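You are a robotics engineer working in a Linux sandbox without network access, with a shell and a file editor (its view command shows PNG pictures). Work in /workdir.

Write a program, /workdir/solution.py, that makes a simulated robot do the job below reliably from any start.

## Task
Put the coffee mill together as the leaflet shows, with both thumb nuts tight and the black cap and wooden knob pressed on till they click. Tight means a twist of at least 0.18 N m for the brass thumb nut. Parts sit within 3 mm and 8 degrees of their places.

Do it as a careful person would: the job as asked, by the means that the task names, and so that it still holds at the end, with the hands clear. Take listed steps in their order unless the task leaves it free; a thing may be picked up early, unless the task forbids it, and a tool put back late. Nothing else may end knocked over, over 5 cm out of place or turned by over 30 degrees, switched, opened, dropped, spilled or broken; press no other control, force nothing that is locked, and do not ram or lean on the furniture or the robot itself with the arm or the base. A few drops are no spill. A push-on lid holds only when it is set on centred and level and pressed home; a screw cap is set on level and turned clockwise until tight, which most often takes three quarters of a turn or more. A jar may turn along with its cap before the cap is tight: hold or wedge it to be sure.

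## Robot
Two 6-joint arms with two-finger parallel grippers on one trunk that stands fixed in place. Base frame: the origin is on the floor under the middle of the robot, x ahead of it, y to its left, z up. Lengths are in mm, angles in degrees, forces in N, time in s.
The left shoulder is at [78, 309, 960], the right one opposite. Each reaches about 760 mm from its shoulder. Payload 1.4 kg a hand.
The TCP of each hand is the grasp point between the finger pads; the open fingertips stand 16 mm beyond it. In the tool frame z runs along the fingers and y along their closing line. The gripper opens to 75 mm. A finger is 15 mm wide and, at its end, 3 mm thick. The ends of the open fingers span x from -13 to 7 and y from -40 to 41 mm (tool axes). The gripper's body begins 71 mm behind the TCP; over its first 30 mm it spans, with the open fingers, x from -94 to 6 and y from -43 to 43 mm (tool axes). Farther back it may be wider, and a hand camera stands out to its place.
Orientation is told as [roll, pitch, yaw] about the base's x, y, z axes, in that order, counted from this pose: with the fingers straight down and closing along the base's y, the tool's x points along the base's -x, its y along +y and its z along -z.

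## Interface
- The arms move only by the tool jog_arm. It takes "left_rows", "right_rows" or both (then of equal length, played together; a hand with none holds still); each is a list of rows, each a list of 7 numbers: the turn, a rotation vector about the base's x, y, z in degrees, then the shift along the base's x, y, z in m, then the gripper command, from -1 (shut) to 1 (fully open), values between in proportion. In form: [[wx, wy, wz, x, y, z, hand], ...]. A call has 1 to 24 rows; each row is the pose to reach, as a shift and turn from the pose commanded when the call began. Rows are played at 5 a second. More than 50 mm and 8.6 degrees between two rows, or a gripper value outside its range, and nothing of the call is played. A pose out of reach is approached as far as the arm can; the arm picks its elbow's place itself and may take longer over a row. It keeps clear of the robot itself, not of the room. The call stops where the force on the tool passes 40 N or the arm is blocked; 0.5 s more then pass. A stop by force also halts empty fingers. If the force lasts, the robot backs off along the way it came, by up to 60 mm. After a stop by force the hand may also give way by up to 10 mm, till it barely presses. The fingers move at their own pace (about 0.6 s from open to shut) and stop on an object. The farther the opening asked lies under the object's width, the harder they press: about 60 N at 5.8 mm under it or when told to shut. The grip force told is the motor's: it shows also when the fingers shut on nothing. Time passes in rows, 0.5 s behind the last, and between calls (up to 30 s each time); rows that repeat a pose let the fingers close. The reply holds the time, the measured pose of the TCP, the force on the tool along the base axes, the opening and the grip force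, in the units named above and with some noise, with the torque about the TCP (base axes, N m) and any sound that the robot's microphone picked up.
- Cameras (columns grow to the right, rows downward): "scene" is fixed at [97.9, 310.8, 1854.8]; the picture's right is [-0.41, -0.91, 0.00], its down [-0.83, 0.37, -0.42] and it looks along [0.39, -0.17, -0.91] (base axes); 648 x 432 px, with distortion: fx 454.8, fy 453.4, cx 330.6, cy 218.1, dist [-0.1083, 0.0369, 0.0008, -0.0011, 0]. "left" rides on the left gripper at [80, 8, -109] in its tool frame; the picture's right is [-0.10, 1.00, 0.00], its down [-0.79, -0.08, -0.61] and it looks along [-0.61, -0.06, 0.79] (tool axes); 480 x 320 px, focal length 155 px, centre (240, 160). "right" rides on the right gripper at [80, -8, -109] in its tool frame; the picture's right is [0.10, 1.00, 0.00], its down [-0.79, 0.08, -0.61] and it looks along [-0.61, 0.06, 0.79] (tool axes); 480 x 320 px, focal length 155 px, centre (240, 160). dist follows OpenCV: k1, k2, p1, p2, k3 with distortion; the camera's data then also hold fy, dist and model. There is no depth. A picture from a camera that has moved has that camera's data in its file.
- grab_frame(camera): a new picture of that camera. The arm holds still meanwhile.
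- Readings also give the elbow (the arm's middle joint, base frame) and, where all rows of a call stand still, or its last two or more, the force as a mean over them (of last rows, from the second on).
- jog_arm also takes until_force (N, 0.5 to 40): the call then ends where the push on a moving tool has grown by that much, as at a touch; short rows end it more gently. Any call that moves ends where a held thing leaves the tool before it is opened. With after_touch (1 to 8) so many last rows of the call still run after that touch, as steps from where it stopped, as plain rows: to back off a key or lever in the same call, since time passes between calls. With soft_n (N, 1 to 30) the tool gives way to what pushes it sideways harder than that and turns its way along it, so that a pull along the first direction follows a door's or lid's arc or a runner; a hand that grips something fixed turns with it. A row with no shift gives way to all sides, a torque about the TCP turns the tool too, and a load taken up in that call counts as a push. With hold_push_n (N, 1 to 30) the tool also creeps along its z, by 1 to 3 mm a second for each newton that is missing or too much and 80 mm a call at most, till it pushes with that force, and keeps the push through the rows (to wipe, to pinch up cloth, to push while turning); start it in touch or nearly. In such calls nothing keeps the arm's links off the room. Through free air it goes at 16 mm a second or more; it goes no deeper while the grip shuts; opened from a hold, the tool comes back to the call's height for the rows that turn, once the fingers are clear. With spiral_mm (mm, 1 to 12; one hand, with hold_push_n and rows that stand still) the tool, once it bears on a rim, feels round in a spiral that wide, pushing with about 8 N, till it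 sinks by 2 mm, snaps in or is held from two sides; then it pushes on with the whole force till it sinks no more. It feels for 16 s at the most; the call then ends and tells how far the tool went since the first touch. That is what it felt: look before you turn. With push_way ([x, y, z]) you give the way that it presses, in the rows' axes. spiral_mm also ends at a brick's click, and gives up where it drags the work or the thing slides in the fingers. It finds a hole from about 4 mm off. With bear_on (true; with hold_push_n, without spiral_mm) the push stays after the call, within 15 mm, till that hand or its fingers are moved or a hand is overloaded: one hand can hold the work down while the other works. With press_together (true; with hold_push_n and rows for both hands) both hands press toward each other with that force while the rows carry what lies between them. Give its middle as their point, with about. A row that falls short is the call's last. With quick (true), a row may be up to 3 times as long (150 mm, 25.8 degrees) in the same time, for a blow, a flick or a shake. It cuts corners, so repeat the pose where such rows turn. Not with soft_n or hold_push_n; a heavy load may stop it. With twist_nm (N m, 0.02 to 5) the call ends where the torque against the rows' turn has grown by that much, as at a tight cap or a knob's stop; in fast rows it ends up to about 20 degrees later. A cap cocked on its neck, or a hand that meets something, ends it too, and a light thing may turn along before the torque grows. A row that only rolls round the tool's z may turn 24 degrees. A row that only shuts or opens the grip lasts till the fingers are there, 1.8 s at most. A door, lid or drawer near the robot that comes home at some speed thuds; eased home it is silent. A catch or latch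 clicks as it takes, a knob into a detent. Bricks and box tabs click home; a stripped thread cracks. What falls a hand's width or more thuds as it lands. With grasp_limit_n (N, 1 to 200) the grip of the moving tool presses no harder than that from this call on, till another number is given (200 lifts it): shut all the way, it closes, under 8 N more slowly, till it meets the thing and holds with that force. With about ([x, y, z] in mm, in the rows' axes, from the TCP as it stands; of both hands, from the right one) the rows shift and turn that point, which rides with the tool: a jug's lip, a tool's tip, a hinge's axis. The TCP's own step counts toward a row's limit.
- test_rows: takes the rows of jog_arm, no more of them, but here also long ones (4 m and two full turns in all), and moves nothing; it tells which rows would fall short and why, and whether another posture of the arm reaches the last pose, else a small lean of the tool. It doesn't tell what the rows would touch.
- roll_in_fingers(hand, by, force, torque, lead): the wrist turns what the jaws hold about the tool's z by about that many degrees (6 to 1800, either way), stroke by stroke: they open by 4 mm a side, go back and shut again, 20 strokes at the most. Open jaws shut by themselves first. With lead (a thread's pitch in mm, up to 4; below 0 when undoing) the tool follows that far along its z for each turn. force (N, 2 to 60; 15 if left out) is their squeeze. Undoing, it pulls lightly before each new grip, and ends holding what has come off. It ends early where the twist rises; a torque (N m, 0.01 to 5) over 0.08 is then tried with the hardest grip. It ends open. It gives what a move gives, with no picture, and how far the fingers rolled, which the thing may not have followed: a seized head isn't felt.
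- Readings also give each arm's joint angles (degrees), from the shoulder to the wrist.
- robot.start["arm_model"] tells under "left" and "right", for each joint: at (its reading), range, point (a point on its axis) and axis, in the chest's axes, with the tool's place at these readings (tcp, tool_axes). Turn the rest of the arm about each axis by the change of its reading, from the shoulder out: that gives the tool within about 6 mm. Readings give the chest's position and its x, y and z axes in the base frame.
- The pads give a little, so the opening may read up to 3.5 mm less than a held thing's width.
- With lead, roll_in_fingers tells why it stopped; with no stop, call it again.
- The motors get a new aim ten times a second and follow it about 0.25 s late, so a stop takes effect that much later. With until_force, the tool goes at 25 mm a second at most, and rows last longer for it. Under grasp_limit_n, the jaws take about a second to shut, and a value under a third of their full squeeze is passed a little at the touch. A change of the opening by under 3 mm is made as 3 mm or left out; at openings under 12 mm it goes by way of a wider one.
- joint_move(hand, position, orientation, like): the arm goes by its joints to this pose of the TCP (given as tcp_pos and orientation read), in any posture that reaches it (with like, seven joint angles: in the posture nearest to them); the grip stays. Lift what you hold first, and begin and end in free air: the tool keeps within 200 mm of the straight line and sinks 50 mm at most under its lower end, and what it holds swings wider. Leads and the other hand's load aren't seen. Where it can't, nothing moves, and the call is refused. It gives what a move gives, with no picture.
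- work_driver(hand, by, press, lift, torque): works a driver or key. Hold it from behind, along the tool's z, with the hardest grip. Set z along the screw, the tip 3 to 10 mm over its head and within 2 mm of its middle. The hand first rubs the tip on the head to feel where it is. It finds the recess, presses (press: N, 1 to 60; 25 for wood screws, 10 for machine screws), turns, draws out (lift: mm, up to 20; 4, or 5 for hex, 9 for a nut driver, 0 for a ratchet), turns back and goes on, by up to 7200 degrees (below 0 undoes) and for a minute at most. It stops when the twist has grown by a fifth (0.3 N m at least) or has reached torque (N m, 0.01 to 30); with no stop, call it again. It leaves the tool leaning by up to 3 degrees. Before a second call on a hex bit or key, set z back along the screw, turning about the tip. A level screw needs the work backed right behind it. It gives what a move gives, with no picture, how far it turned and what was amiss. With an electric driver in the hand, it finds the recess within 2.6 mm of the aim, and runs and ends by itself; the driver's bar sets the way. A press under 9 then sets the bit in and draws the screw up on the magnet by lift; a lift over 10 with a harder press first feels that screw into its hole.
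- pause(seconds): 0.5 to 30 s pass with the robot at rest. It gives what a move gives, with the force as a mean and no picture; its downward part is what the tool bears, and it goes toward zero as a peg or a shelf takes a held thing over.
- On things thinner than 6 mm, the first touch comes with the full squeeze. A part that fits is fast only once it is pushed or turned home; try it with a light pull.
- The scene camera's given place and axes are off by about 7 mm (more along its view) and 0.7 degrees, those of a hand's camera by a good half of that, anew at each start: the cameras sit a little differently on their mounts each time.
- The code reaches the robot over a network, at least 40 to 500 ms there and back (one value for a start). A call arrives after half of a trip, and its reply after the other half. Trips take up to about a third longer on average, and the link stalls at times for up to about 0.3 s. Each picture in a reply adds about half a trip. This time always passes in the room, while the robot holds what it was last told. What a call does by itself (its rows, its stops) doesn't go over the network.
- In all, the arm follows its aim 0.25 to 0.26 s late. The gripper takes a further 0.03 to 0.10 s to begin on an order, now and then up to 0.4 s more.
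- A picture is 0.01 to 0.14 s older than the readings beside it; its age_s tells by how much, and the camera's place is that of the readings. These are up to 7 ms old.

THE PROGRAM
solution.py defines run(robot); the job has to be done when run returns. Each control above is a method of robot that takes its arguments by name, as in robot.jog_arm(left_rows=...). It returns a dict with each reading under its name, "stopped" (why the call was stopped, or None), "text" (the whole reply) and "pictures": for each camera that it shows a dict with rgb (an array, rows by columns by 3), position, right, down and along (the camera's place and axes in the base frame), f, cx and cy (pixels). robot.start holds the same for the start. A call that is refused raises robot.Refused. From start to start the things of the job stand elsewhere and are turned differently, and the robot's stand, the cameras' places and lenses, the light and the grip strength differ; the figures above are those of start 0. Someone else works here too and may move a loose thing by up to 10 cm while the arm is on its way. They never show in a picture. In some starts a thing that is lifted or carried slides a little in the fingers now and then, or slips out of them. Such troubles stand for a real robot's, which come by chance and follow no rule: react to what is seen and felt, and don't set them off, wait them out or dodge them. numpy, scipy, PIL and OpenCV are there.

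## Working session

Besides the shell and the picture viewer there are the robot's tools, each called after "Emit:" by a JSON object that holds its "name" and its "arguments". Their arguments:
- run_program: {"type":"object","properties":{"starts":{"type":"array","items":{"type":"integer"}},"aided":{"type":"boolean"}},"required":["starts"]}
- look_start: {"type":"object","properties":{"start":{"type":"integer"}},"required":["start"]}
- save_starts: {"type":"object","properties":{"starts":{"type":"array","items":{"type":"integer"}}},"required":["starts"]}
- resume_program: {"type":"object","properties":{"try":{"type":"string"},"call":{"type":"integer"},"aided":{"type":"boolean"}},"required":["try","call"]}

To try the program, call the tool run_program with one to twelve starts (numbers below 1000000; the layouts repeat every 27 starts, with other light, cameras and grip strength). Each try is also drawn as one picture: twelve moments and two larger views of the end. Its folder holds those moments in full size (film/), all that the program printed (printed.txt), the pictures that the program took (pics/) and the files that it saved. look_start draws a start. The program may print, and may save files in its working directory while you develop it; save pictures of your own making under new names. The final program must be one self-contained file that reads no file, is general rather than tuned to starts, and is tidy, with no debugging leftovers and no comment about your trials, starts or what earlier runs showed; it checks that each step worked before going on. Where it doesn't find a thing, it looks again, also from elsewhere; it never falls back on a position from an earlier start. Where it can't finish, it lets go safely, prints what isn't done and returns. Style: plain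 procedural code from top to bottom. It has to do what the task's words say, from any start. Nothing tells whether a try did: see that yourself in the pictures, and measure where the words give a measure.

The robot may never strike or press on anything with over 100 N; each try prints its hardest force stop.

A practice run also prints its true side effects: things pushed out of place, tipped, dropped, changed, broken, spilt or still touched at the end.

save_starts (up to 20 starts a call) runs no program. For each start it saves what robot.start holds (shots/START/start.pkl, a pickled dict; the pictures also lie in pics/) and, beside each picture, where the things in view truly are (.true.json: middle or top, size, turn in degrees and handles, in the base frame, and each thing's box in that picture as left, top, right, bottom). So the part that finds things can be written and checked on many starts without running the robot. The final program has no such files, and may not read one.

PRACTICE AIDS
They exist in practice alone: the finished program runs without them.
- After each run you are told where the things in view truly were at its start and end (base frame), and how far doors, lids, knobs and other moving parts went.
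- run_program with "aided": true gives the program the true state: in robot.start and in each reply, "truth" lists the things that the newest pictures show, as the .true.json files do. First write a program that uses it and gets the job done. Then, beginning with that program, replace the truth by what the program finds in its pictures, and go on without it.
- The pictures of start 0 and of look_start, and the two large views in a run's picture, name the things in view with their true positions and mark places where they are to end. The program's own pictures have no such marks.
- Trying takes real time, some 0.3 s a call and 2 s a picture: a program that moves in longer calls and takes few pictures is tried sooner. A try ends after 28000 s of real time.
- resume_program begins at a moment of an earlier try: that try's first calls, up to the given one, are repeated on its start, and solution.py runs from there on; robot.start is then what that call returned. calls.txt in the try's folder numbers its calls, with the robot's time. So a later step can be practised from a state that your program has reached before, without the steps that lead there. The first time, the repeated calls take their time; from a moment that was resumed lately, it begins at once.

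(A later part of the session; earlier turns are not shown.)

```bash
cd /workdir && cat src/c_motion.py src/d_vision.py
```

```text
# ---------------------------------------------------------------- keeping clear

# Balls (x, y, z, radius) in the tool frame that cover one finger and the rest of the hand.
FINGER_BALLS = np.array([
    (5.5, 1.2, 13.5, 2), (-1, 1.2, 13.5, 2), (5, 2, 6, 2.5), (-8, 2, 6, 2.5), (-1, 2, 4, 2.5),
    (4.5, 2.5, -2, 3), (-14, 2.5, -2, 3), (-5, 3, -5, 3), (4, 3.5, -12, 4), (-20, 3.5, -12, 4),
    (-8, 4, -16, 5), (2, 6, -24, 6), (-26, 5, -24, 6), (0, 9, -37, 9), (-17, 8, -33, 9), (-35, 7, -38, 9),
    (-3, 13, -57, 14), (-26, 12, -54, 14), (-50, 10, -54, 12), (-70, 10, -62, 11), (-86, 10, -66, 10)])
HAND_BALLS = np.array(
    [(x, y, -83, 17) for x, y in product((-8, -32, -56, -80), (-29, 0, 29))]
    + [(*corner, 6) for corner in product((0, -89), (-38, 38), (-76, -96))]
    + [(-44, 0, z, 34) for z in (-110, -140, -175)]
    + [(-80, 0, -110, 20), (10, 0, -128, 9), (35, 0, -126, 9), (60, 0, -124, 9)])
PAD, TIP, TOE = np.array([(1.5, 0, 6), (4, 0, 15), (-1, 0, 15)])  # Where the fingers grip, push ahead and press down.
CAMERA_BALL = {"left": (88, 9, -122, 14), "right": (88, -9, -122, 14)}


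def block(T, *box):
    return Record(shape=shape(boxes=[box], step=20), T=T)


def balls(hand, T, opening, load=None):
    """Centres and radii of balls round the forearm, the hand and its load (part, pose in the tool)."""
    finger = FINGER_BALLS + [0, opening / 2, 0, 0]
    finger[:, 3] -= np.clip(7 + finger[:, 2] / 5, 0, 9)  # The fingertips may come closer to things than the rest.
    local = np.vstack([finger, finger * [1, -1, 1, 1], HAND_BALLS, CAMERA_BALL[hand]])
    if load:
        points = apply(load[1], outline(load[0].shape, np.array([1e3, 0, 0]))[::5, :3])
        local = np.vstack([local, np.c_[points, np.zeros(len(points))]])
    q = joints(hand, T)
    elbow, pitch_joint, wrist = np.moveaxis(link_ends(hand, q), -2, 0)
    motor = wrist + 62 * (about(2, q[..., 0]) @ about(1, q[..., 1:4].sum(-1) - 180))[..., 0]
    links = np.stack([motor] + [pitch_joint + k * (elbow - pitch_joint) for k in (0, 0.2, 0.4, 0.7)], -2)
    return np.concatenate([apply(T, local[:, :3]), links], -2), np.r_[local[:, 3], 41, [39] * 4]


def room_around(points, ignore=()):
    """Distance of points from the nearest thing known in the room."""
    gaps = [distance_to(item, points) - (5 if item.kind == "leaflet" else 0) for item in world.things.values()
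            if item.state != "held" and item.name not in ignore]
    return np.min(gaps + [distance_to(item, points) for item in world.room.values()] + [points[..., 2] - TABLE], 0)


def clearance(hand, T, opening, load=None, ignore=(), other_arm=True):
    """Least distance between the arm at poses T and everything else."""
    centres, radii = balls(hand, T, opening, load)
    gap = (room_around(centres, ignore) - radii).min(-1)
    if other_arm:
        other = world.arm[OTHER[hand]]
        for centre, radius in zip(*balls(OTHER[hand], tool(OTHER[hand]), other.opening)):
            gap = np.minimum(gap, (np.linalg.norm(centres - centre, axis=-1) - radii).min(-1) - radius - 15)
        if other.load:
            gap = np.minimum(gap, (distance_to(other.load[0], centres) - radii).min(-1) - 10)
    return gap


# ---------------------------------------------------------------- moving

STIFFNESS = np.radians([80, 80, 80, 10, 5, 5])  # N m for each degree between command and joint.

# Friction holds a joint back by so many degrees, and by so many more for each N m of load.
FRICTION = np.array([[0.25, 0.28, 0.3, 0.5, 0.53, 0.55], [0, 0.098, 0.085, 0.45, 0.42, 0]])

# Learned while moving: each joint's share of that friction, its uncompensated share of load, and the weight held.
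DRAG_MEAN = np.r_[[1.0] * 6, 0, -0.035, -0.025, -0.022, -0.07, 0, 0]
DRAG_SPREAD = np.r_[[0.25] * 6, [0.02] * 6, 0.3]
LAG_SCATTER = np.array([0.2, 0.25, 0.3, 0.2, 0.13, 0.13])

# A pulse moves a joint by the gain times what it has beyond the friction, give or take the scatter.
PULSE_GAIN = np.array([0.25, 0.6, 0.5, 0.4, 0.3, 0.3])
PULSE_SCATTER = np.array([0.05, 0.15, 0.15, 0.05, 0.05, 0.1])


def take_readings(reply):
    world.reply = reply
    world.heard += str(reply.get("heard", ""))
    for hand, arm in world.arm.items():
        q = read_joints(reply, hand)
        arm.slack = np.clip(arm.slack + (q - arm.q) / 0.2, -1, 1)
        arm.q, arm.width = q, reply[hand + "_gripper_width"]
        if arm.load:
            arm.load[0].T = tool(hand) @ arm.load[1]


def hold_still():
    """Command the poses that the arms are at, so that the commanded poses are known again."""
    for hand, arm in world.arm.items():
        position, orientation = (world.reply[hand + key] for key in ("_tcp_pos", "_orientation"))
        arm.command = arm.q
        with suppress(world.robot.Refused):
            take_readings(world.robot.joint_move(hand=hand, position=position, orientation=orientation))


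def play(hand, commands, **options):
    """Send joint commands as rows, splitting steps that are too long for one row."""
    arm, ahead = world.arm[hand], list(commands)[::-1]
    while ahead:
        poses = [forward(hand, arm.command)]
        while ahead and len(poses) <= 24:
            step = difference(forward(hand, ahead[-1]), poses[-1])
            if np.linalg.norm(step[:3]) > 8.3 or np.linalg.norm(step[3:]) > 48:
                ahead.append((ahead[-1] + arm.command) / 2)
            else:
                arm.command = ahead.pop()
                poses.append(forward(hand, arm.command))
        rows = difference(np.array(poses[1:]), poses[0]) / [1, 1, 1, 1e3, 1e3, 1e3]
        rows = np.insert(rows, 6, np.clip(arm.opening / 37.5 - 1, -1, 1), axis=1)
        take_readings(world.robot.jog_arm(**{hand + "_rows": rows.tolist()}, **options))
        reason = world.reply["stopped"]
        if reason or any("out of reach" in key for key in world.reply):
            hold_still()
            if reason or np.linalg.norm(difference(forward(hand, arm.q), poses[-1])) > 30:
                raise Trouble(f"the {hand} arm was stopped: {reason or 'out of reach'}")


def strain(hand, q, force, point=PAD):
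    """How far beyond q to command the joints for a point of the tool to exert a force (N)."""
    return np.degrees(force) / 1000 @ jacobian(hand, q, point)[3:] / STIFFNESS


def lag_terms(hand, q, way):
    """The matrix that turns the arm's drag into how far its joints, moving in these ways, trail their commands."""
    load, loads = world.arm[hand].load, joint_loads(q)
    carried = strain(hand, q, UP, apply(load[1], load[0].shape.middle)) if load else np.zeros(6)
    return np.c_[np.diag(way * (FRICTION[0] + FRICTION[1] * np.abs(loads))), np.diag(loads / STIFFNESS), carried]


def command_for(hand, q, way=0):
    return q + lag_terms(hand, q, way) @ world.arm[hand].drag


def at_rest(hand):
    """The command under which the arm stays where it is and presses on nothing."""
    return command_for(hand, world.arm[hand].q)


def learn_drag(hand):
    """Refine the drag by the lag at the end of a move through free air."""
    arm = world.arm[hand]
    terms = lag_terms(hand, arm.q, arm.way)
    for j in np.flatnonzero(arm.way):
        surprise, reach = arm.command[j] - arm.q[j] - terms[j] @ arm.drag, arm.drag_doubt @ terms[j]
        gain = reach / max(terms[j] @ reach + LAG_SCATTER[j] ** 2, surprise ** 2 / 4)
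        arm.drag, arm.drag_doubt = arm.drag + gain * surprise, arm.drag_doubt - np.outer(gain, reach)


def set_fingers(hand, opening, force=200):
    if world.arm[hand].opening == 0:
        play(hand, [at_rest(hand)])
    world.arm[hand].opening = opening
    play(hand, [at_rest(hand)] * 4, grasp_limit_n=force)


def follow(hand, poses, rest=2, push=0.0):
    """Lead the tool through true poses, commanding each joint ahead by what friction holds back."""
    arm = world.arm[hand]
    wanted = motor_angles(hand, np.asarray(poses))
    way, commands = np.zeros(6), []
    for q, step in zip(wanted, np.diff(np.vstack([arm.q - BACKLASH * arm.slack, wanted]), axis=0)):
        way = np.clip(way + step / 0.25, -1, 1)
        commands.append(command_for(hand, q + BACKLASH * way, way) + strain(hand, q, -push * UP))
    before = np.vstack([arm.q, wanted])[-8:]
    play(hand, commands + commands[-1:] * rest)
    arm.way = np.trunc(way) * (way * step > 0.05) * ((way * (arm.q - before)).max(0) > 0.5)


def pulse(hand, change, J):
    """Move the fewest joints that give a small change, by a short pulse that avoids their stick-slip."""
    arm, J = world.arm[hand], J * grid(*[(0, 1)] * 6)[1:, None]
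    steps = np.linalg.pinv(J, 1e-2) @ change
    miss = (((J @ steps[..., None])[..., 0] - change) ** 2).sum(1)
    miss += ((J * (PULSE_SCATTER + 0.2 * np.abs(steps[:, None]))) ** 2).sum((1, 2))
    step = np.clip(steps[miss.argmin()], -1, 1).round(3)
    way, link = np.sign(step), arm.q - BACKLASH * arm.slack
    side = (way > 0).astype(int), np.arange(6)
    start = np.where(way == 0, arm.q, link + 2 * BACKLASH * way)
    beyond = way * arm.pulse[side] + np.tanh(2 * step) / 2 / PULSE_GAIN + step * np.abs(step) / 2
    play(hand, [command_for(hand, start, 1.2 * way) + beyond, command_for(hand, start) + np.clip(step, -0.3, 0.3)])
    made = arm.q - BACKLASH * arm.slack - link
    PULSES.append((hand, step, made, arm.pulse[side], arm.q))  #D
    stuck = way * made < 0.02 * way ** 2
    arm.pulse[side] += np.clip(0.4 * way * (step - made) / PULSE_GAIN, -0.25, 0.15) + 0.1 * stuck
    arm.pulse = np.clip(arm.pulse, -0.7, 1.2)


def settle(hand, T, point=PAD, gauge=np.diag([0.9, 0.9, 0.9, 1.2, 1.2, 1.2])):
    """Bring the tool to rest at T; gauge turns the miss at one of its points into shares of what is allowed."""
    world.arm[hand].pulse *= 0.6
    for _ in range(10):
        miss = gauge @ difference(T @ shift(point), tool(hand) @ shift(point))
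        if np.abs(miss).max() < 1:
            break
        pulse(hand, miss, gauge @ jacobian(hand, world.arm[hand].q, point))


def straight(start, end, step=30.0):
    change = difference(end, start)
    n = int(max(np.linalg.norm(change[:3]) / min(step / 2, 7), np.linalg.norm(change[3:]) / step)) + 1
    return nudged(start, np.outer(np.arange(1, n + 1) / n, change))


def glide(hand, end, step=6.0):
    follow(hand, straight(tool(hand), end, step))


def swing(hand, start, end):
    """Poses from start to end on an arc about the shoulder."""
    frames = [pose(about(2, heading(T[:3, 3] - SHOULDER[hand])), SHOULDER[hand]) for T in (start, end)]
    a, b = inverse(frames[0]) @ start, inverse(frames[1]) @ end
    roll = [joints(hand, T)[5] for T in (start, end)]
    a, b = a @ pose(about(2, roll[0])), b @ pose(about(2, roll[1]))
    change, sweep = difference(b, a), difference(frames[1], frames[0])
    n = int(max(np.linalg.norm(change[:3]) / 6, np.linalg.norm(change[3:]) / 30, abs(sweep[2]) / 3.5,
                abs(roll[1] - roll[0]) / 7)) + 1
    k = np.arange(1, n + 1) / n
    spin = pose(about(2, -roll[0] - k * (roll[1] - roll[0])))
    return nudged(frames[0], np.outer(k, sweep)) @ nudged(a, np.outer(k, change)) @ spin


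def way_out(hand, T, steps, opening):
    """Poses by which the arm gets from T into the open, each a small step clearer and higher than the last."""
    path, load = [T], world.arm[hand].load
    height = TABLE + STUD_TOP + 25 + T[2, 3] - balls(hand, T, opening, load)[0][:, 2].min()
    while len(path) <= steps and (clearance(hand, path[-1], opening, load) < 30 or path[-1][2, 3] < height):
        options = nudged(path[-1], chance.uniform(-1, 1, (150, 6)) * [3, 3, 3, 12, 12, 12])
        merit = np.minimum(clearance(hand, options, opening, load), 3 * joint_room(hand, options))
        path.append(options[np.argmax(np.minimum(merit, 32) + 0.25 * options[:, 2, 3])])


def route(hand, end):
    """The lowest path to end that stays in reach and well clear of everything, or None."""
    arm = world.arm[hand]
    opening = max(arm.opening, arm.width)
    for steps in (0, 4, 10, 25):
        first, last = (way_out(hand, T, steps, opening) for T in (tool(hand), end))
        ends = np.array([first[-1], last[-1]])
        at_ends, least_room = clearance(hand, ends, opening, arm.load), min(0, joint_room(hand, ends).min()) - 1
        out = (ends[:, :3, 3] - SHOULDER[hand]) * [1, 1, 0]
        for inward, height in product((0, 60, 140, 220), (0, 820, 860, 900, 940, 980, 1020, 1060)):
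            back = np.clip(np.linalg.norm(out, axis=1) - 280, 0, inward)
            vias = shift(-back[:, None] * unit(out)) @ raised(ends, np.maximum(height - ends[:, 2, 3], 0))
            path = np.concatenate([straight(ends[0], vias[0], 20), swing(hand, *vias), straight(vias[1], ends[1], 20)])
            from_ends = np.linalg.norm(path[:, None, :3, 3] - ends[:, :3, 3], axis=2)
            needed = np.minimum((at_ends - 2 + 0.12 * from_ends).min(1), 22)
            if joint_room(hand, path).min() > least_room and np.all(clearance(hand, path, opening, arm.load) > needed):
                return np.concatenate([first[1:], path, last[:-1][::-1]])


def go_along(hand, path):
    """Follow a path through free air, slowly where there is little room."""
    arm = world.arm[hand]
    paces = np.clip(2 * clearance(hand, path, max(arm.opening, arm.width), arm.load) - 20, 5, 50)
    follow(hand, np.concatenate(list(map(straight, [tool(hand), *path], path, paces))), rest=3)
    learn_drag(hand)


def travel(hand, *ends):
    """Go to the first of the poses to which there is a clear way."""
    for end in ends:
        if joint_room(hand, end) > -1 and (path := route(hand, end)) is not None:
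            return go_along(hand, path)
    raise Trouble(f"the {hand} arm has no clear way")


def home(hand):
    azimuth = 25 if hand == "left" else -25
    return pose(pointing(azimuth, 10), SHOULDER[hand] + about(2, azimuth) @ [250, 0, 30])


def park(hand):
    """Draw an arm back to the trunk; if the other arm is in its way, that one first."""
    if np.abs(difference(home(hand), tool(hand))).max() > 15:
        if route(hand, home(hand)) is None:
            travel(OTHER[hand], home(OTHER[hand]))
        travel(hand, home(hand))


# ---------------------------------------------------------------- pictures

# Corners of one finger in the tool frame: its outer edge, the far edge of its pad, and its root.
FINGER_OUTER = np.array([(7.5, 1.9, 14.4), (7.4, 7.2, -13.4), (8.2, 21.9, -50.4)])
FINGER_INNER = np.array([(-2, 0, 15.1), (-15.6, 0, 0.3), (-40.4, 0, -38.4)])
FINGER_ROOT = np.array([(7.5, 0, -65), (8.5, 26, -65), (-88, 0, -65), (-88, 16, -65)])
TONES = np.array([[0.3, 0.6, 0.1], [1.2, -1.2, 0], [0.4, 0.4, -0.8]], np.float32).T
EDGE_STEP = 0.08
SIZE_DOUBT = 0.7  # Rounded, mirroring edges make a part's size in a picture a poor guide to its distance.


def project(view, points):
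    local = (points - view.T[:3, 3]) @ view.T[:3, :3]
    return view.f * local[..., :2] / np.maximum(local[..., 2:], 1e-3) + view.centre


def sample(image, pixels):
    flat = np.clip(pixels, -9, 9999).reshape(-1, 2).astype(np.float32)
    padded = np.vstack([flat, np.zeros((1000 - len(flat) % 1000, 2), np.float32)])
    values = cv2.remap(image, padded.reshape(-1, 1000, 2), None, cv2.INTER_LINEAR, borderMode=cv2.BORDER_REPLICATE)
    return values.reshape(len(padded), -1)[:len(flat)].reshape(pixels.shape[:-1] + image.shape[2:])


def camera_mount(hand, cal):
    """The camera's pose in the tool frame; calibration turns it about the fingertips."""
    return pose(turn(cal[15:18])) @ world.arm[hand].mount


def mask_hands(view):
    """Mark the pixels that show either hand, and the picture's border."""
    mask = np.zeros(view.tone.shape[:2], np.uint8)
    for hand, arm in world.arm.items():
        own = hand == view.hand
        T = view.T @ inverse(camera_mount(hand, arm.cal)) if own else tool(hand)
        tip = np.vstack([FINGER_OUTER[:2], FINGER_INNER[:2], (7.5, 0, 15.5), (7.5, 0, -13.4)])
        shaft = np.vstack([FINGER_OUTER[1:], FINGER_INNER[1:], FINGER_ROOT[:2], tip[-1]])
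        root = np.vstack([FINGER_OUTER[2], FINGER_INNER[2], FINGER_ROOT])
        hulls = [(h + [0, arm.width / 2, 0]) * [1, side, 1] for h in (tip, shaft, root) for side in (1, -1)]
        hulls += [grid((-94, 8), (-45, 45), (-63, -100)), grid((-74, -14), (-30, 30), (-100, -150))]
        for hull in hulls:
            corners = apply(T, hull)
            if ((corners - view.T[:3, 3]) @ view.T[:3, 2]).min() > 5:
                rim = cv2.convexHull(project(view, corners).round().astype(np.int32))
                cv2.fillConvexPoly(mask, rim, 1)
                cv2.polylines(mask, [rim], True, 1, 4 if own else 7)
    mask[:2] = mask[-2:] = mask[:, :2] = mask[:, -2:] = 1
    view.mask = mask.astype(np.float32)


def place_camera(view):
    cal = world.arm[view.hand].cal
    view.T = view.expected = true_pose(view.hand, cal, view.q, view.slack) @ camera_mount(view.hand, cal)


def camera_pose(picture):
    R = np.c_[picture["right"], picture["down"], picture["along"]]
    return pose(Rotation.from_matrix(R).as_matrix(), picture["position"])


def look(hand):
    """A hand camera's picture as log brightness, redness and yellowness, with its gradients."""
    arm, picture = world.arm[hand], world.robot.grab_frame(camera=hand)["pictures"][hand]
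    light = cv2.GaussianBlur(picture["rgb"].astype(np.float32), (0, 0), 0.5) + 25
    tone = np.log(light) @ TONES
    gx, gy = (cv2.Sobel(tone, cv2.CV_32F, dx, 1 - dx) / 5 for dx in (1, 0))
    view = Record(hand=hand, f=picture["f"], centre=np.array([picture["cx"], picture["cy"]]) - 0.5,
                  light=light, tone=tone, slopes=np.dstack([(gx * gx).sum(2), (gx * gy).sum(2), (gy * gy).sum(2)]),
                  q=joints(hand, camera_pose(picture) @ inverse(arm.told_mount)), slack=arm.slack.copy(),
                  doubt=0.6, body=None)
    place_camera(view)
    mask_hands(view)
    return view


# ---------------------------------------------------------------- fitting outlines to pictures

def in_picture(view, edges):
    """Edge samples in base axes with their pixels, their normals there and their weights."""
    points = edges[:, :3]
    pixels = project(view, points)
    along = project(view, points + edges[:, 3:]) - pixels
    return Record(points=points, pixels=pixels, normals=unit(along)[:, ::-1] * [1, -1],
                  weights=np.minimum(np.linalg.norm(along, axis=1) / 3, 1))


def visible_edges(view, item, among=None, masked=True):
    """The item's edge samples that neither it, the other things nor the hands hide."""
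    eye = view.T[:3, 3]
    edges = outline(item.shape, apply(inverse(item.T), eye))
    edges = np.c_[apply(item.T, edges[:, :3]), edges[:, 3:] @ item.T[:3, :3].T]
    edges = edges[(edges[:, :3] - eye) @ view.T[:3, 2] > 15]
    if masked:
        edges = edges[sample(view.mask, project(view, edges[:, :3])) == 0]
    others = [t for t in (world.things.values() if among is None else among) if t.name != item.name]
    for other in [item] + others:
        edges = edges[~hidden_by(other, edges[:, :3], eye)]
    return in_picture(view, edges)


def best_views(views, item, count):
    return sorted(views, key=lambda view: -visible_edges(view, item).weights.sum())[:count]


def match(view, pixels, normals, reach):
    """Offset along each normal to the likeliest edge within reach, and how clear that edge is."""
    s = np.arange(-reach - 1.5, reach + 1.6, 0.5)
    across, along = pixels[:, None] + s[:, None] * normals[:, None], (normals[:, ::-1] * [1, -1])[:, None]
    profile = sum(sample(view.light, across + k * along) for k in (-1, 0, 1))
    slope = np.linalg.norm((profile[:, 3:] - profile[:, :-3]) @ TONES, axis=2)
    contrast = ((np.log(profile[:, 4:-1] / profile[:, 1:-4]) @ TONES) ** 2).sum(2)
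    before, peak, after = slope[:, :-2], slope[:, 1:-1], slope[:, 2:]
    offset = s[1:-4] + 0.75 + np.clip(0.25 * (before - after) / np.minimum(before - 2 * peak + after, -1e-6), -1, 1)
    clear = np.where((peak >= before) & (peak > after), contrast / (contrast + EDGE_STEP ** 2), 0)
    best = np.arange(len(pixels)), np.argmax(clear / (1 + (2 * offset / reach) ** 2), 1)
    return offset[best], clear[best]


def edge_terms(view, edges, points, pivot, reach):
    """Normal equations for a nudge of the points about pivot, and the weight of matched edges."""
    offset, clear = match(view, project(view, points), edges.normals, reach)
    local = (points - view.T[:3, 3]) @ view.T[:3, :3]
    depth = -(edges.normals * local[:, :2]).sum(1) / local[:, 2]
    G = (np.c_[edges.normals, depth] * view.f / local[:, 2:]) @ view.T[:3, :3].T
    J = np.c_[np.radians(np.cross(points - pivot, G)), G]
    weights = edges.weights * clear / (1 + (4 * offset / reach) ** 2)
    weighted = J.T * weights / (reach / 3) ** 2
    return weighted @ J, weighted @ offset, weights.sum()


def firmness(turn_spread, shift_spread):
    return np.diag(np.r_[np.ones(3) / turn_spread, np.ones(3) / shift_spread] ** 2)


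def lever(origin, T):
    """The matrix that turns a nudge of origin into the nudge of T that goes with it."""
    matrix = np.eye(6)
    matrix[3:, :3] = np.radians(np.cross(np.eye(3), T[:3, 3] - origin[:3, 3])).T
    return matrix


def fit(views, item, prior, reaches=(4, 3, 3, 2, 2, 2), expected=None, among=None):
    """Move the item till its edges lie on the pictures'; prior is its firmness at the expected pose.

    Sets item.score, the share of its edges that were found, and item.seen, their number.
    """
    expected = item.T if expected is None else expected
    doubts, offsets = np.zeros((len(views), 6, 6)), np.zeros((len(views), 6, 1))
    if item.kind not in ("body", "table", "leaflet"):  # Each view may show a part a little off its place.
        for doubt, view in zip(doubts, views):
            ray = (item.T[:3, 3] - view.T[:3, 3]) * SIZE_DOUBT / np.ptp(item.shape.edges[:, 1])
            doubt[3:, 3:] = np.outer(ray, ray) + view.doubt ** 2 * np.eye(3)
    for k, reach in enumerate(reaches):
        if k % 3 == 0:
            start, seen = item.T, [visible_edges(view, item, among) for view in views]
        H, b, found = map(np.array, zip(*[
            edge_terms(view, edges, apply(item.T @ inverse(start), edges.points) + offset, item.T[:3, 3], reach)
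            for view, edges, offset in zip(views, seen, offsets[:, 3:, 0])]))
        trust = inverse(np.eye(6) + H @ doubts)
        H, b = trust @ H, trust @ (b[..., None] + H @ offsets)
        step = np.linalg.solve(H.sum(0) + prior, b.sum(0)[:, 0] - prior @ difference(item.T, expected))
        item.T, offsets = nudged(item.T, step), doubts @ (b - H @ step[:, None])
    item.seen, item.firm = sum(edges.weights.sum() for edges in seen), H.sum(0)
    item.score = found.sum() / (item.seen + 3)
    return item.score


def edge_response(view, pixels, normals):
    xx, xy, yy = np.moveaxis(sample(view.slopes, pixels), -1, 0)
    across = xx * normals[:, 0] ** 2 + 2 * xy * normals[:, 0] * normals[:, 1] + yy * normals[:, 1] ** 2
    return np.maximum(3 * across - 2 * (xx + yy), 0) / (xx + yy + EDGE_STEP ** 2)


def sweep(views, item, moves, among=()):
    """How well the item's edges meet the pictures' after each of many moves."""
    found, total = np.zeros(len(moves)), np.full(len(moves), 5.0)
    for view in views:
        edges = visible_edges(view, item, among, masked=False)
        few = slice(None, None, len(edges.points) // 150 + 1)
        pixels = project(view, apply(moves, edges.points[few]))
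        weights = (1 - sample(view.mask, pixels)) * edges.weights[few] * few.step
        found += (edge_response(view, pixels, edges.normals[few]) * weights).sum(1)
        total += 0.75 * weights.sum(1) + 0.25 * edges.weights.sum()
    return found / total


def search(views, item, prior, span, step, tries=3):
    """Fit the item from the best few places within span (x, y, z) of where it is expected."""
    expected = item.T
    shifts = grid(*[step * np.arange(-int(s / step), int(s / step) + 1) for s in span])
    scores, results = sweep(views, item, shift(shifts)), []
    for k in range(tries + 1):
        best = shifts[np.argmax(scores)] * (k < tries)
        scores[np.linalg.norm(shifts - best, axis=1) < 2.5 * step] = -1
        item.T = shift(best) @ expected
        fit(views, item, prior, expected=expected)
        results.append(dict(vars(item)))
    vars(item).update(max(results, key=lambda r: r["score"]))
    return item.score


def best_fit(views, item, poses, shifts, prior):
    """A copy of the item, fitted from the best few of the poses, each at the best of the shifts."""
    guesses = [thing(item.name, item.kind, T) for T in poses]
    for guess in guesses:
        scores = sweep(views, guess, shift(shifts))
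        guess.T, guess.score = shift(shifts[scores.argmax()]) @ guess.T, scores.max()
    return max(sorted(guesses, key=lambda g: -g.score)[:3], key=lambda g: fit(views, g, prior))


def anchor(view):
    """Correct a view's camera pose by the edges of the mill as far as it stands."""
    seen = [vars(visible_edges(view, item)) for item in world.things.values() if item.state == "fitted"]
    edges = Record(**{key: np.concatenate([e[key] for e in seen]) for key in seen[0]})
    shifts = grid(*[np.arange(-6, 6.1)] * 2) @ view.T[:3, :2].T
    scores = edge_response(view, project(view, edges.points - shifts[:, None]), edges.normals) @ edges.weights
    view.T, prior = shift(shifts[np.argmax(scores - 0.2 * (shifts ** 2).sum(1))]) @ view.T, firmness(0.4, 2)
    for reach in (5, 4, 4, 3, 3, 2, 2, 2):
        H, b, found = edge_terms(view, edges, edges.points, view.T[:3, 3], reach)
        view.T = nudged(view.T, -np.linalg.solve(H + prior, b + prior @ difference(view.T, view.expected)))
    view.score, view.doubt = found / (edges.weights.sum() + 3), 0.15
    return view
```

```bash
cd /workdir && cat src/f_find.py src/j_main.py src/z_run.py src/dev.py; cat off.py; cat src/ex6.py src/ex3.py; cat fin.sh mk.sh
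```

```text
# ---------------------------------------------------------------- finding the parts

RED, BRASS, BEECH, GREY, PLAIN, UNSEEN = range(6)
COLOURS = {"lid": RED, "hopper": GREY, "drawer": BEECH, "crank": GREY, "dial": BRASS, "ring": GREY,
           "knob": BEECH, "spindle": GREY, "cap": GREY, "left nut": BRASS, "right nut": BRASS, "bush": BRASS}
LAYERS, CELL = (3, 9, 15, 24, 34), 4.0


def colour_labels(view):
    """The colour of each pixel; grey counts only in front of the table, as wall and leaflet are grey too."""
    _, red, yellow = np.moveaxis(view.tone - world.arm[view.hand].table_tone, -1, 0)
    red = red - 0.6 * yellow
    grey = (yellow < -0.045) & (np.abs(red) < 0.06)
    over_table = np.zeros(grey.shape, np.uint8)
    for value, item in ((1, world.table), (0, world.things["leaflet"])):
        points = points_of(item)
        points = points[(points - view.T[:3, 3]) @ view.T[:3, 2] > 10]
        if len(points):
            cv2.fillConvexPoly(over_table, cv2.convexHull(project(view, points).astype(np.int32)), value)
    unseen = (view.mask > 0) | grey & (cv2.erode(over_table, np.ones((9, 9))) == 0)
    return np.select([unseen, grey, red > 0.3, (yellow > 0.14) & (red < 0.03), (red > 0.028) & (red < 0.15)],
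                     [UNSEEN, GREY, RED, BRASS, BEECH], PLAIN)


def colour_shares(views, points):
    """For each point and colour, the share of the views that show that colour there."""
    votes = np.zeros((len(points), UNSEEN + 1))
    for view in views:
        eye, labels = view.T[:3, 3], colour_labels(view)
        column, row = np.clip(project(view, points).round(), 0, np.array(labels.shape[::-1]) - 1).astype(int).T
        seen = np.flatnonzero(labels[row, column] != UNSEEN)
        seen = seen[~hidden_by(world.things["body"], points[seen], eye)]
        votes[seen, labels[row[seen], column[seen]]] += (250 / np.linalg.norm(points[seen] - eye, axis=1)) ** 3
    return votes / (votes.sum(1, keepdims=True) + 0.05)


def on_table(turn_spread, shift_spread):
    return firmness(np.array([0.01, 0.01, turn_spread]), np.array([shift_spread, shift_spread, 0.3]))


def colour_cover(item, shares):
    """For each cell of the table, how well a colour fills the item there and stays out of its surroundings."""
    reach = int((item.shape.radius + np.linalg.norm(item.shape.middle[:2])) / CELL) + 3
    around = grid(LAYERS, *[CELL * np.arange(-reach, reach + 1)] * 2)[:, [1, 2, 0]]
    gap = distance_to(item, around).reshape(len(LAYERS), 2 * reach + 1, -1)
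    shell = (gap.min(0) > 4) & (gap.min(0) < 12) & (gap < 12)
    pattern = np.float32((gap < 0) / (gap < 0).sum() - shell / shell.sum())
    return sum(cv2.filter2D(s, -1, p, borderType=cv2.BORDER_CONSTANT) for s, p in zip(shares, pattern)).ravel()


def edge_cover(views, item, places):
    """For each cell of the table, how well the item's outline there meets the pictures' edges."""
    cover, tiles = np.zeros(len(places)), (places // 100 + 0.5) * [100, 100, 0]
    for tile in np.unique(tiles, axis=0):
        there, inside = thing(item.name, item.kind, world.table.T @ shift(tile) @ item.T), (tiles == tile).all(1)
        moves = world.table.T @ shift(places[inside]) @ item.T @ inverse(there.T)
        cover[inside] = sweep(best_views(views, there, 4), there, moves)
    return cover


def gap_around(part):
    """Distance from a part to the nearest other thing."""
    return min(distance_to(item, points_of(part)[::4]).min() for item in world.things.values() if item.name != part.name)


def likeliest(views, name, shares, places, fallen):
    """The part where its colour and its outline agree best with the views."""
    kind, options = name.split()[-1], []
    poses = resting_poses(kind, LEANS[kind][:None if fallen else 1])
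    covers = np.array([colour_cover(thing(name, kind, T), shares) for T in poses])
    if kind == "spindle":  # It mirrors its surroundings, so its colour tells little.
        covers = covers / 4 + [1.5 * edge_cover(views, thing(name, kind, T), places) for T in poses]
    span = 4 + 0.15 * SHAPES[kind].radius
    shifts = grid(*[np.arange(-span, span, 2.5)] * 2, [0])
    while len(options) < 4 and covers.max() > max([0.15] + [2 * p.evidence - 1 for p in options]):
        near = np.linalg.norm(places - places[covers.max(0).argmax()], axis=1) < 35
        guesses = []
        for T, cover in zip(poses, covers[:, near]):
            if cover.max() > 0.8 * covers.max():
                part = thing(name, kind, world.table.T @ shift(places[near][cover.argmax()]) @ T)
                chosen = guesses[0].views if guesses else best_views(views, part, 4)
                scores = sweep(chosen, part, shift(shifts))
                part.T = shift(shifts[scores.argmax()]) @ part.T
                guesses.append(Record(part=part, views=chosen, cover=cover.max(), score=scores.max()))
        guesses = sorted(guesses, key=lambda g: -g.score)[:4]
        for g in guesses:
            fit(g.views, g.part, on_table(8, 8))
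            g.part.evidence = (g.cover / 2 + g.part.score) * (g.part.seen > 25 and gap_around(g.part) > -3)
        options.append(max((g.part for g in guesses), key=lambda p: p.evidence))
        covers[:, near] = 0
    return max(options, key=lambda p: p.evidence, default=None)


def hole_evidence(views, knob):
    """Positive where the views show a dark spot at the end of the knob that is taken to be its hole."""
    evidence = 0.0
    for view in views:
        eye = apply(inverse(knob.T), view.T[:3, 3])
        seen = Record(**vars(knob))
        if unit(eye)[2] < -0.2 and fit([view], seen, firmness(1, 2)) > 0.15:
            hole, face = (apply(seen.T, circle(radius, [0, 0, 0])[:, :3]) for radius in (1.5, 8))
            if not sample(view.mask, project(view, face)).any() and not any(
                    hidden_by(t, face, view.T[:3, 3]).any() for t in world.things.values() if t.kind != "knob"):
                dark, bright = (np.median(sample(view.tone, project(view, p))[:, 0]) for p in (hole, face))
                evidence += (bright - dark - 0.11) * (380 * eye[2] / (eye @ eye)) ** 2
    return evidence


def front_evidence(views, drawer):
    """How well the views show the drawer's outline, and brass where its knob is taken to be."""
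    fit(best_views(views, drawer, 8), drawer, on_table(8, 8))
    knob = apply(drawer.T, grid((-62, -58), (-4, 0, 4), (18, 22, 26)))
    return drawer.score + colour_shares(views, knob)[:, BRASS].mean() / 2


def turned_round(part):
    flip = pose(about(1, 180), 2 * part.shape.middle) if part.kind == "knob" else pose(about(2, 180), [-7, 0, 0])
    return Record(**{**vars(part), "T": part.T @ flip})


def choose_end(views, part, margin=0.0):
    """The knob and the drawer look much alike from both ends; tell whether the part had to be turned round."""
    evidence, turned = {"knob": hole_evidence, "drawer": front_evidence}.get(part.kind), turned_round(part)
    wrong = evidence and evidence(views, turned) > evidence(views, Record(**vars(part))) + margin
    if wrong:
        part.T = turned.T
    return wrong


def find_parts(views, fallen):
    """Add to the known things those of the missing parts that the views show."""
    xs, ys = np.arange(-250, 150, CELL), np.arange(-600, 600, CELL)
    places = grid(xs, ys, [0])
    floor = apply(world.table.T, places)
    shares = colour_shares(views, np.vstack([floor + z * UP for z in LAYERS]))
    shares = np.float32(np.split(shares, len(LAYERS)))
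    shares[:, behind_leaflet(floor)] = 0
    known = list(world.things.values())
    for name in [name for name in COLOURS if name not in world.things]:
        while known:
            shares[:, distance_to(known.pop(), floor[:, None] + np.outer(LAYERS, UP)).min(1) < 6] = 0
        part = likeliest(views, name, shares[..., COLOURS[name]].reshape(-1, len(xs), len(ys)), places, fallen)
        if part and part.evidence > 0.53 and part.score > 0.25:
            choose_end(views, part)
            world.things[name] = part
            known.append(part)


def look_for_parts(views, focus):
    """Look from more and more places till all parts are found."""
    for _ in range(4):
        if views:
            find_parts(views, fallen=focus is not world.table)
        missing = [name for name in COLOURS if name not in world.things]
        if not missing:
            return
        more_views(views, 3, focus)
    raise Trouble("not found: " + ", ".join(missing))


def tell_bush_from_nuts(views):
    """Of the three small brass parts, take the one that looks least like a nut for the bush."""
    names = "bush", "right nut", "left nut"
    pairs = [[thing(name, kind, world.things[name].T) for kind in ("bush", "nut")] for name in names]
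    for part in sum(pairs, []):
        search(best_views(views, part, 6), part, on_table(8, 8), (4, 4, 0), 2)
    (bush, _), *others = sorted(pairs, key=lambda pair: pair[1].score - pair[0].score)
    for name, part in zip(names, [bush] + sorted((nut for _, nut in others), key=lambda nut: nut.T[1, 3])):
        world.things[name].T = part.T


def survey():
    for hand in HANDS:
        park(hand)
    for offset in (0, 10, 20):
        views = first_views("left", offset) + first_views("right", offset)
        if sum(bool(view.body) for view in views) > 1:
            break
    else:
        raise Trouble("the mill's body is not found")
    calibrate_arms(views)
    find_furniture(views)
    more_views(views, 8, world.things["body"], calibrating=True)
    find_furniture(views)
    look_for_parts(views, world.table)
    tell_bush_from_nuts(views)


# ---------------------------------------------------------------- the job

TRIES = 9


def free_hands():
    """Put down whatever is still held, and open the fingers."""
    for hand, arm in world.arm.items():
        part = arm.load and arm.load[0]
        if part and arm.width > 1 and not part.entered:
            glide(hand, raised(tool(hand), 20))
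            put_down(hand)
        elif part or arm.opening == 0:
            let_go(hand)
            if part and not part.entered:
                part.state = "lost"


def find_lost():
    for lost in [item for item in world.things.values() if item.state == "lost"]:
        try:
            look_for_parts([], world.things.pop(lost.name))
            print(" FOUND", lost.name, world.things[lost.name].T[:3, 3], lost.T[:3, 3], "%.0f %.2f" % (lean(world.things[lost.name].T), world.things[lost.name].evidence))  #D
            examine(world.things[lost.name], 14)
        finally:
            lost.state = "placed" if lost.entered else "lost"
            world.things.setdefault(lost.name, lost)
            world.room.pop("unknown", None)


def install(name):
    """Take a part from wherever it is to its seat and make sure that it is home."""
    part, seat = world.things[name], seat_of(name)
    if part.state == "loose":
        (start_drawer if name == "drawer" else set_on)(part)
    if name == "drawer":
        push_drawer(part, seat)
    elif part.kind == "nut":
        inspect(part, seat)
        if TIGHTEN: tighten(part, seat)
    elif not is_home(part, seat):
        if name in ("ring", "bush"):
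            press(part, seat, 44 if name == "ring" else 17)
        else:
            (pinch_knob if name == "knob" else set_on)(part)
        if not is_home(part, seat):
            raise Trouble(f"the {name} is not home yet")
    part.state = "fitted"
    mark(name[:6].strip().replace(" ", ""))  #D


def is_home(part, seat):
    return inspect(part, seat) and (clicked() or part.kind not in ("cap", "knob"))


def persist(action, *arguments):
    """Try an action again and again, each time from free hands and with all parts found."""
    for tries_left in range(TRIES, -1, -1):
        try:
            free_hands()
            find_lost()
            return action(*arguments)
        except (Trouble, world.robot.Refused) as trouble:
            print(f"Trouble: {trouble}")
            print(" TROUBLE at", world.robot.n, [f.name for f in traceback.extract_tb(trouble.__traceback__)[1:]], [true(a) for a in arguments])  #D
            if not tries_left:
                raise
            if not isinstance(trouble, Trouble):
                hold_still()


def assemble():
    for name in list(STEPS)[1:]:
        if world.things["drawer"].state == "fitted": break  #D
        persist(clear_away, name)
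    mark("clear")  #D
    for name in STEPS:
        if world.things[name].state == "fitted": continue  #D
        persist(install, name)


def run(robot):
    start_up(robot)
    try:
        survey()
        assemble()
    except (Trouble, robot.Refused) as trouble:
        print(f"Giving up: {trouble}")
    for action, *arguments in [(free_hands,), (free_hands,), (park, "left"), (park, "right")]:
        with suppress(Trouble, robot.Refused):
            action(*arguments)
    undone = [name for name in STEPS if name not in world.things or world.things[name].state != "fitted"]
    print("Not fitted: " + ", ".join(undone) if undone else "The mill is put together.")
import pickle, time, traceback, copy
np.set_printoptions(precision=2,suppress=True,linewidth=200)
LOG=[];PULSES=[]
class Spy:
    def __init__(s,r): s.r=r;s.start=r.start;s.Refused=r.Refused;s.n=0;s.truth=r.start.get('truth');s.pic=None;s.keys={'t','text','stopped','pictures','truth','taken','stops so far'}
    def __getattr__(s,k):
        def f(**kw):
            s.n+=1;o=getattr(s.r,k)(**kw)
            if k=='grab_frame': s.truth=o.get('truth');s.pic=o['pictures'][kw['camera']]
            for key in o:
                if key not in s.keys and 'joints allow' not in key and not key.startswith(('left_','right_','chest')): print('   KEY',s.n,key,o[key])
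            return o
        return f
def snapshot():
    w={k:v for k,v in vars(world).items() if k not in('robot','reply','views')}
    memo={id(s):n for n,s in SHAPES.items()}
    for b in w['room'].values(): memo[id(b)]=b
    return copy.deepcopy(w,memo)
def restore(w):
    vars(world).update(copy.deepcopy(w))
    for a in world.arm.values():
        if not hasattr(a,'drag'): a.drag,a.drag_doubt,a.pulse=DRAG_MEAN,np.diag(DRAG_SPREAD**2),np.zeros((2,6))
    if 'body' in world.things: world.things['body'].state='fitted'
    if isinstance(world.room,list): world.room=dict(zip(('chest','wall'),world.room))
    for t in list(world.things.values())+([world.table] if hasattr(world,'table') else []): t.shape=SHAPES[t.kind];vars(t).setdefault('entered',False);vars(t).setdefault('score',0.)
    world.room['chest']=block(np.eye(4),-100,160,-450,450,825,893);world.room.setdefault('shoulders',block(np.eye(4),-200,105,-360,360,900,1020))
_look=look
def look(hand):
    w=snapshot();v=_look(hand)
    LOG.append(dict(hand=hand,pic={k:v for k,v in world.robot.pic.items() if k!='rgb'},w=w,truth=world.robot.truth,n=world.robot.n,by=[f.name for f in traceback.extract_stack()[-4:-1]]));v.i=len(LOG)-1
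    return v
def savelog(): pickle.dump(FORCES,open('forces.pkl','wb'));pickle.dump(PULSES,open('pulses.pkl','wb'));pickle.dump(LOG,open('log.pkl','wb'))
def resume(robot,w):
    restore(w);world.robot=Spy(robot);world.heard=''
    world.drawer_lane=block(world.things['body'].T,-165,-50,-42,42,0,60)
    take_readings(robot.start if 'left_tcp_pos' in robot.start else world.robot.pause(seconds=0.5))
def mark(tag):
    w=snapshot();w['call']=world.robot.n+getattr(world,'call',0);pickle.dump(w,open(f'w_{tag}.pkl','wb'));print('MARK',tag,w['call'])
def begin(robot,f):
    w=pickle.load(open('/workdir/'+f,'rb'));resume(robot,w);world.call=w.get('call',60)
    if 'call' not in w:
        hold_still()
def said(h): r=world.reply;print('  ',r[h+'_wrist_force'],r[h+'_wrist_torque'],r['stopped'],[l for l in r['text'].split('\n') if not l.startswith(('left_','right_','chest','t:'))])
FORCES=[]
_play=play
def play(hand,commands,**o):
    try: _play(hand,commands,**o)
    finally:
        r=world.reply;a=world.arm[hand]
        FORCES.append((hand,world.robot.n,a.command,a.q,r[hand+'_wrist_force'],r[hand+'_wrist_torque'],r.get(hand+'_mean force')))
def true(name):
    return [(t['centre'],t['yaw'],t['tilt'],t['foot_top_z'][0]-740) for t in world.robot.truth or [] if {'ring':'ring burr','spindle':'burr spindle','hopper':'bean hopper','crank':'mill crank'}.get(name,name.split()[-1]) in t['name']]

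cv2.setNumThreads(1)
import builtins
_out=open('out.txt','w') if __name__!='off' and __name__!='__main__' else None
def print(*a):
    builtins.print(*a,file=_out,flush=True)
# offline helpers: exec the library, replay logged pictures
import glob,pickle,sys,time
for f in sorted(glob.glob('/workdir/src/[a-k]_*.py')): exec(compile(open(f).read(),f,'exec'))
exec(compile(open('/workdir/src/dev.py').read(),'/workdir/src/dev.py','exec'))
from mont import mont,zoom
class Fake:
    class Refused(Exception): pass
    n=0;truth=None
    def grab_frame(s,camera): return {'pictures':{camera:s.pic}}
world.robot=Fake()
def load(d):
    d=sorted(glob.glob(f'/workdir/runs/{d}'))[-1];L=pickle.load(open(d+'/log.pkl','rb'))
    fs=sorted([f for f in glob.glob(d+'/pics/*.png')],key=lambda f:int(f.split('/')[-1].split('_')[0]))[-len(L):]
    for e,f in zip(L,fs): e['file']=f;assert e['hand'] in f.split('/')[-1],(f,e['hand'])
    return L
def replay(e,keep=False):
    if keep:
        for h in HANDS:
            for k in('q','slack','width','opening'): setattr(world.arm[h],k,getattr(e['w']['arm'][h],k))
    else: restore(e['w'])
    if 'rgb' not in e['pic']: e['pic']['rgb']=cv2.imread(e['file'])[:,:,::-1].copy()
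    world.robot.pic=e['pic'];v=_look(e['hand']);v.rgb=e['pic']['rgb'];return v
def draw(v,items,s=3,box=None,col=(0,255,0),among=None,around=None,pad=25):
    m=cv2.resize((255*(v.rgb[:,:,::-1]/255.)**0.7).astype(np.uint8),None,fx=s,fy=s,interpolation=cv2.INTER_CUBIC)
    for k,it in enumerate(items):
        for p in visible_edges(v,it,among).pixels:
            cv2.circle(m,tuple(int(x) for x in((p+0.5)*s-0.5).round()),0 if s<4 else 1,[col,(255,0,255),(255,255,0),(0,0,255)][k%4],-1)
    if around is not None:
        c=project(v,np.asarray(around,float));c=np.clip(c,pad,np.array(v.rgb.shape[1::-1])-pad).astype(int);box=(c[0]-pad,c[1]-pad,c[0]+pad,c[1]+pad)
    if box: m=m[box[1]*s:box[3]*s,box[0]*s:box[2]*s]
    return np.ascontiguousarray(m)

from dims import NAMES
def truth_pose(t):
    n=NAMES[t['name']];R=about(2,float(t['yaw']));c=np.array([*t['centre'][:2],t['foot_top_z'][0]])
    if n=='crank': c=c-R@[45,0,0]
    if n=='drawer': R=R@about(2,90.);c=c+R@[12.8,0,0]
    if n=='knob' and t['tilt']>45: R=R@about(1,-90.);c=c+[0,0,14]-R@[0,0,20]
    return pose(R,c)
def survey_of(d):
    L=load(d);w,V0,tr=pickle.load(open(f'v/s_{d}.pkl','rb'));restore(w);V=[replay(e,True) for e in L[:len(V0)]]
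    for v,v0 in zip(V,V0): v.body=v0.body
    return V,[thing(NAMES[t['name']]+str(k),NAMES[t['name']],truth_pose(t)) for k,t in enumerate(tr) if t['name'] in NAMES]
def show(d,ks,s=4,pad=45,cols=4,extra=('body',),raw=False):
    L=load(d) if isinstance(d,str) else d;ims=[]
    for k in ks:
        e=L[k];v=replay(e);v.T=e.get('T',v.T)
        it=e.get('items') or [t for t in world.things.values() if t.state=='held']
        c=apply(it[0].T,it[0].shape.middle*[1,1,.3]) if it else tool(e['hand'])[:3,3]
        for t in it: world.things[t.name]=t
        m=draw(v,[] if raw else it+[t for t in world.things.values() if t.name in extra or t.state=='fitted'],s,around=c,pad=pad)[::-1,::-1].copy()
        cv2.putText(m,f"{k} n{e['n']} {e['by'][-1]}",(3,14),0,.5,(0,255,255));ims.append(m)
    mont(ims,cols,'/workdir/v/a.png',rot=False)

P=builtins.print
def why(hand,end):
    arm,start=world.arm[hand],tool(hand);opening=max(arm.opening,arm.width);ends=np.array([start,end])
    at=clearance(hand,ends,opening,arm.load);P('ends',at,joint_room(hand,ends),joints(hand,ends))
    for inward,height in product((0,50,110),(0,900,980,1060)):
        vias=[]
        for T in ends:
            out=(T[:3,3]-SHOULDER[hand])*[1,1,0];back=np.clip(np.linalg.norm(out)-280,0,inward)
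            vias.append(shift(max(height-T[2,3],0)*UP-back*unit(out))@T)
        path=np.concatenate([straight(start,vias[0]),swing(hand,*vias),straight(vias[1],end)])
        fe=np.linalg.norm(path[:,None,:3,3]-ends[:,:3,3],axis=2);need=np.minimum((at-2+0.12*fe).min(1),22)
        c=clearance(hand,path,opening,arm.load);k=np.argmin(c-need);ce,r=balls(hand,path[k],opening,arm.load)
        g={n:(distance_to(t,ce)-r) for n,t in {**world.things,**world.room}.items() if getattr(t,'state','')!='held'};g['table']=ce[:,2]-TABLE-r
        n=min(g,key=lambda n:g[n].min());jr=joint_room(hand,path)
        P(inward,height,'room %.0f at %d'%(jr.min(),jr.argmin()),'k',k,len(path),'c %.0f need %.0f'%(c[k],need[k]),n,'%.0f'%g[n].min(),g[n].argmin(),len(r))

import os
def layout(k):
    for f in sorted(glob.glob(f'/workdir/runs/*_start{k}/w_survey.pkl'))[::-1]+sorted(glob.glob(f'/workdir/v/s_*_start{k}.pkl'))[::-1]:
        w=pickle.load(open(f,'rb'))
        restore(w if isinstance(w,dict) else w[0]);world.heard=''
        world.drawer_lane=block(world.things['body'].T,-165,-50,-42,42,0,60)
        world.table.T=world.things['body'].T@shift([4,5,0]);world.room['wall']=block(world.table.T,146,300,-900,900,0,700)
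        if not isinstance(w,dict) and len(world.things)<5:
            for t in w[2]:
                if t['name'] in NAMES and NAMES[t['name']]!='body':
                    n=kind=NAMES[t['name']]
                    if n=='nut': n='left nut' if 'left nut' not in world.things else 'right nut'
                    world.things[n]=thing(n,kind,truth_pose(t))
        return f
def topmap(hl=(),s=0.8):
    im=np.full((int(520*s),int(1300*s),3),255,np.uint8);px=lambda p:(int((650-p[1])*s),int((800-p[0])*s))
    for t in [world.table]+list(world.things.values()):
        c=(0,0,255) if t.name in hl else (0,0,0)
        for p in apply(t.T,t.shape.edges[:,:3]): cv2.circle(im,px(p),0,c,-1)
        cv2.putText(im,t.name,px(t.T[:3,3]+[0,-15,0]),0,.35,(255,0,0) if c[2]==0 else c)
    for h in HANDS:
        for r in (500,600): cv2.circle(im,px(SHOULDER[h]),int(r*s),(200,200,200))
    return im
def surveyed(d):
    L=load(d);w=pickle.load(open(f'/workdir/runs/{d}/w_survey.pkl','rb'));restore(w)
    V=[replay(e,True) for e in L if e['n']<=w['call']];tr={}
    for e in L[:len(V)]:
        for t in e['truth'] or []: tr[t['name'],round(t['centre'][0]),round(t['centre'][1])]=t
    return V,list(tr.values())
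TIGHTEN=True
def run(robot):
    start_up(Spy(robot));t0=time.time()
    try:
        survey();mark('survey')
        print(' '.join('%s %.2f'%(n[:7],t.evidence) for n,t in world.things.items() if t.state=='loose'))
        for name in list(STEPS)[1:]: persist(clear_away,name)
        mark('clear')
        persist(install,'drawer')
        for h in HANDS: park(h)
    except Exception: print(traceback.format_exc()[-700:])
    finally:
        savelog();print('END',round(time.time()-t0),round(time.process_time()))
TIGHTEN=True
def run(robot):
    start_up(Spy(robot));t0=time.time()
    try:
        survey();mark('survey')
        print(' '.join('%s %.2f'%(n[:7],t.evidence) for n,t in world.things.items() if t.state=='loose'))
        assemble()
        for h in HANDS: park(h)
    except Exception: print(traceback.format_exc()[-700:])
    finally:
        savelog();print('END',round(time.time()-t0),round(time.process_time()))
#!/bin/bash
cd /workdir; cat src/[a-k]_*.py src/z_run.py | grep -v '#D$' | sed 's/if TIGHTEN: tighten/tighten/' > solution.py; python chk.py solution.py
#!/bin/bash
cd /workdir; cat src/[a-k]_*.py src/dev.py src/$1.py > solution.py; python chk.py solution.py
```

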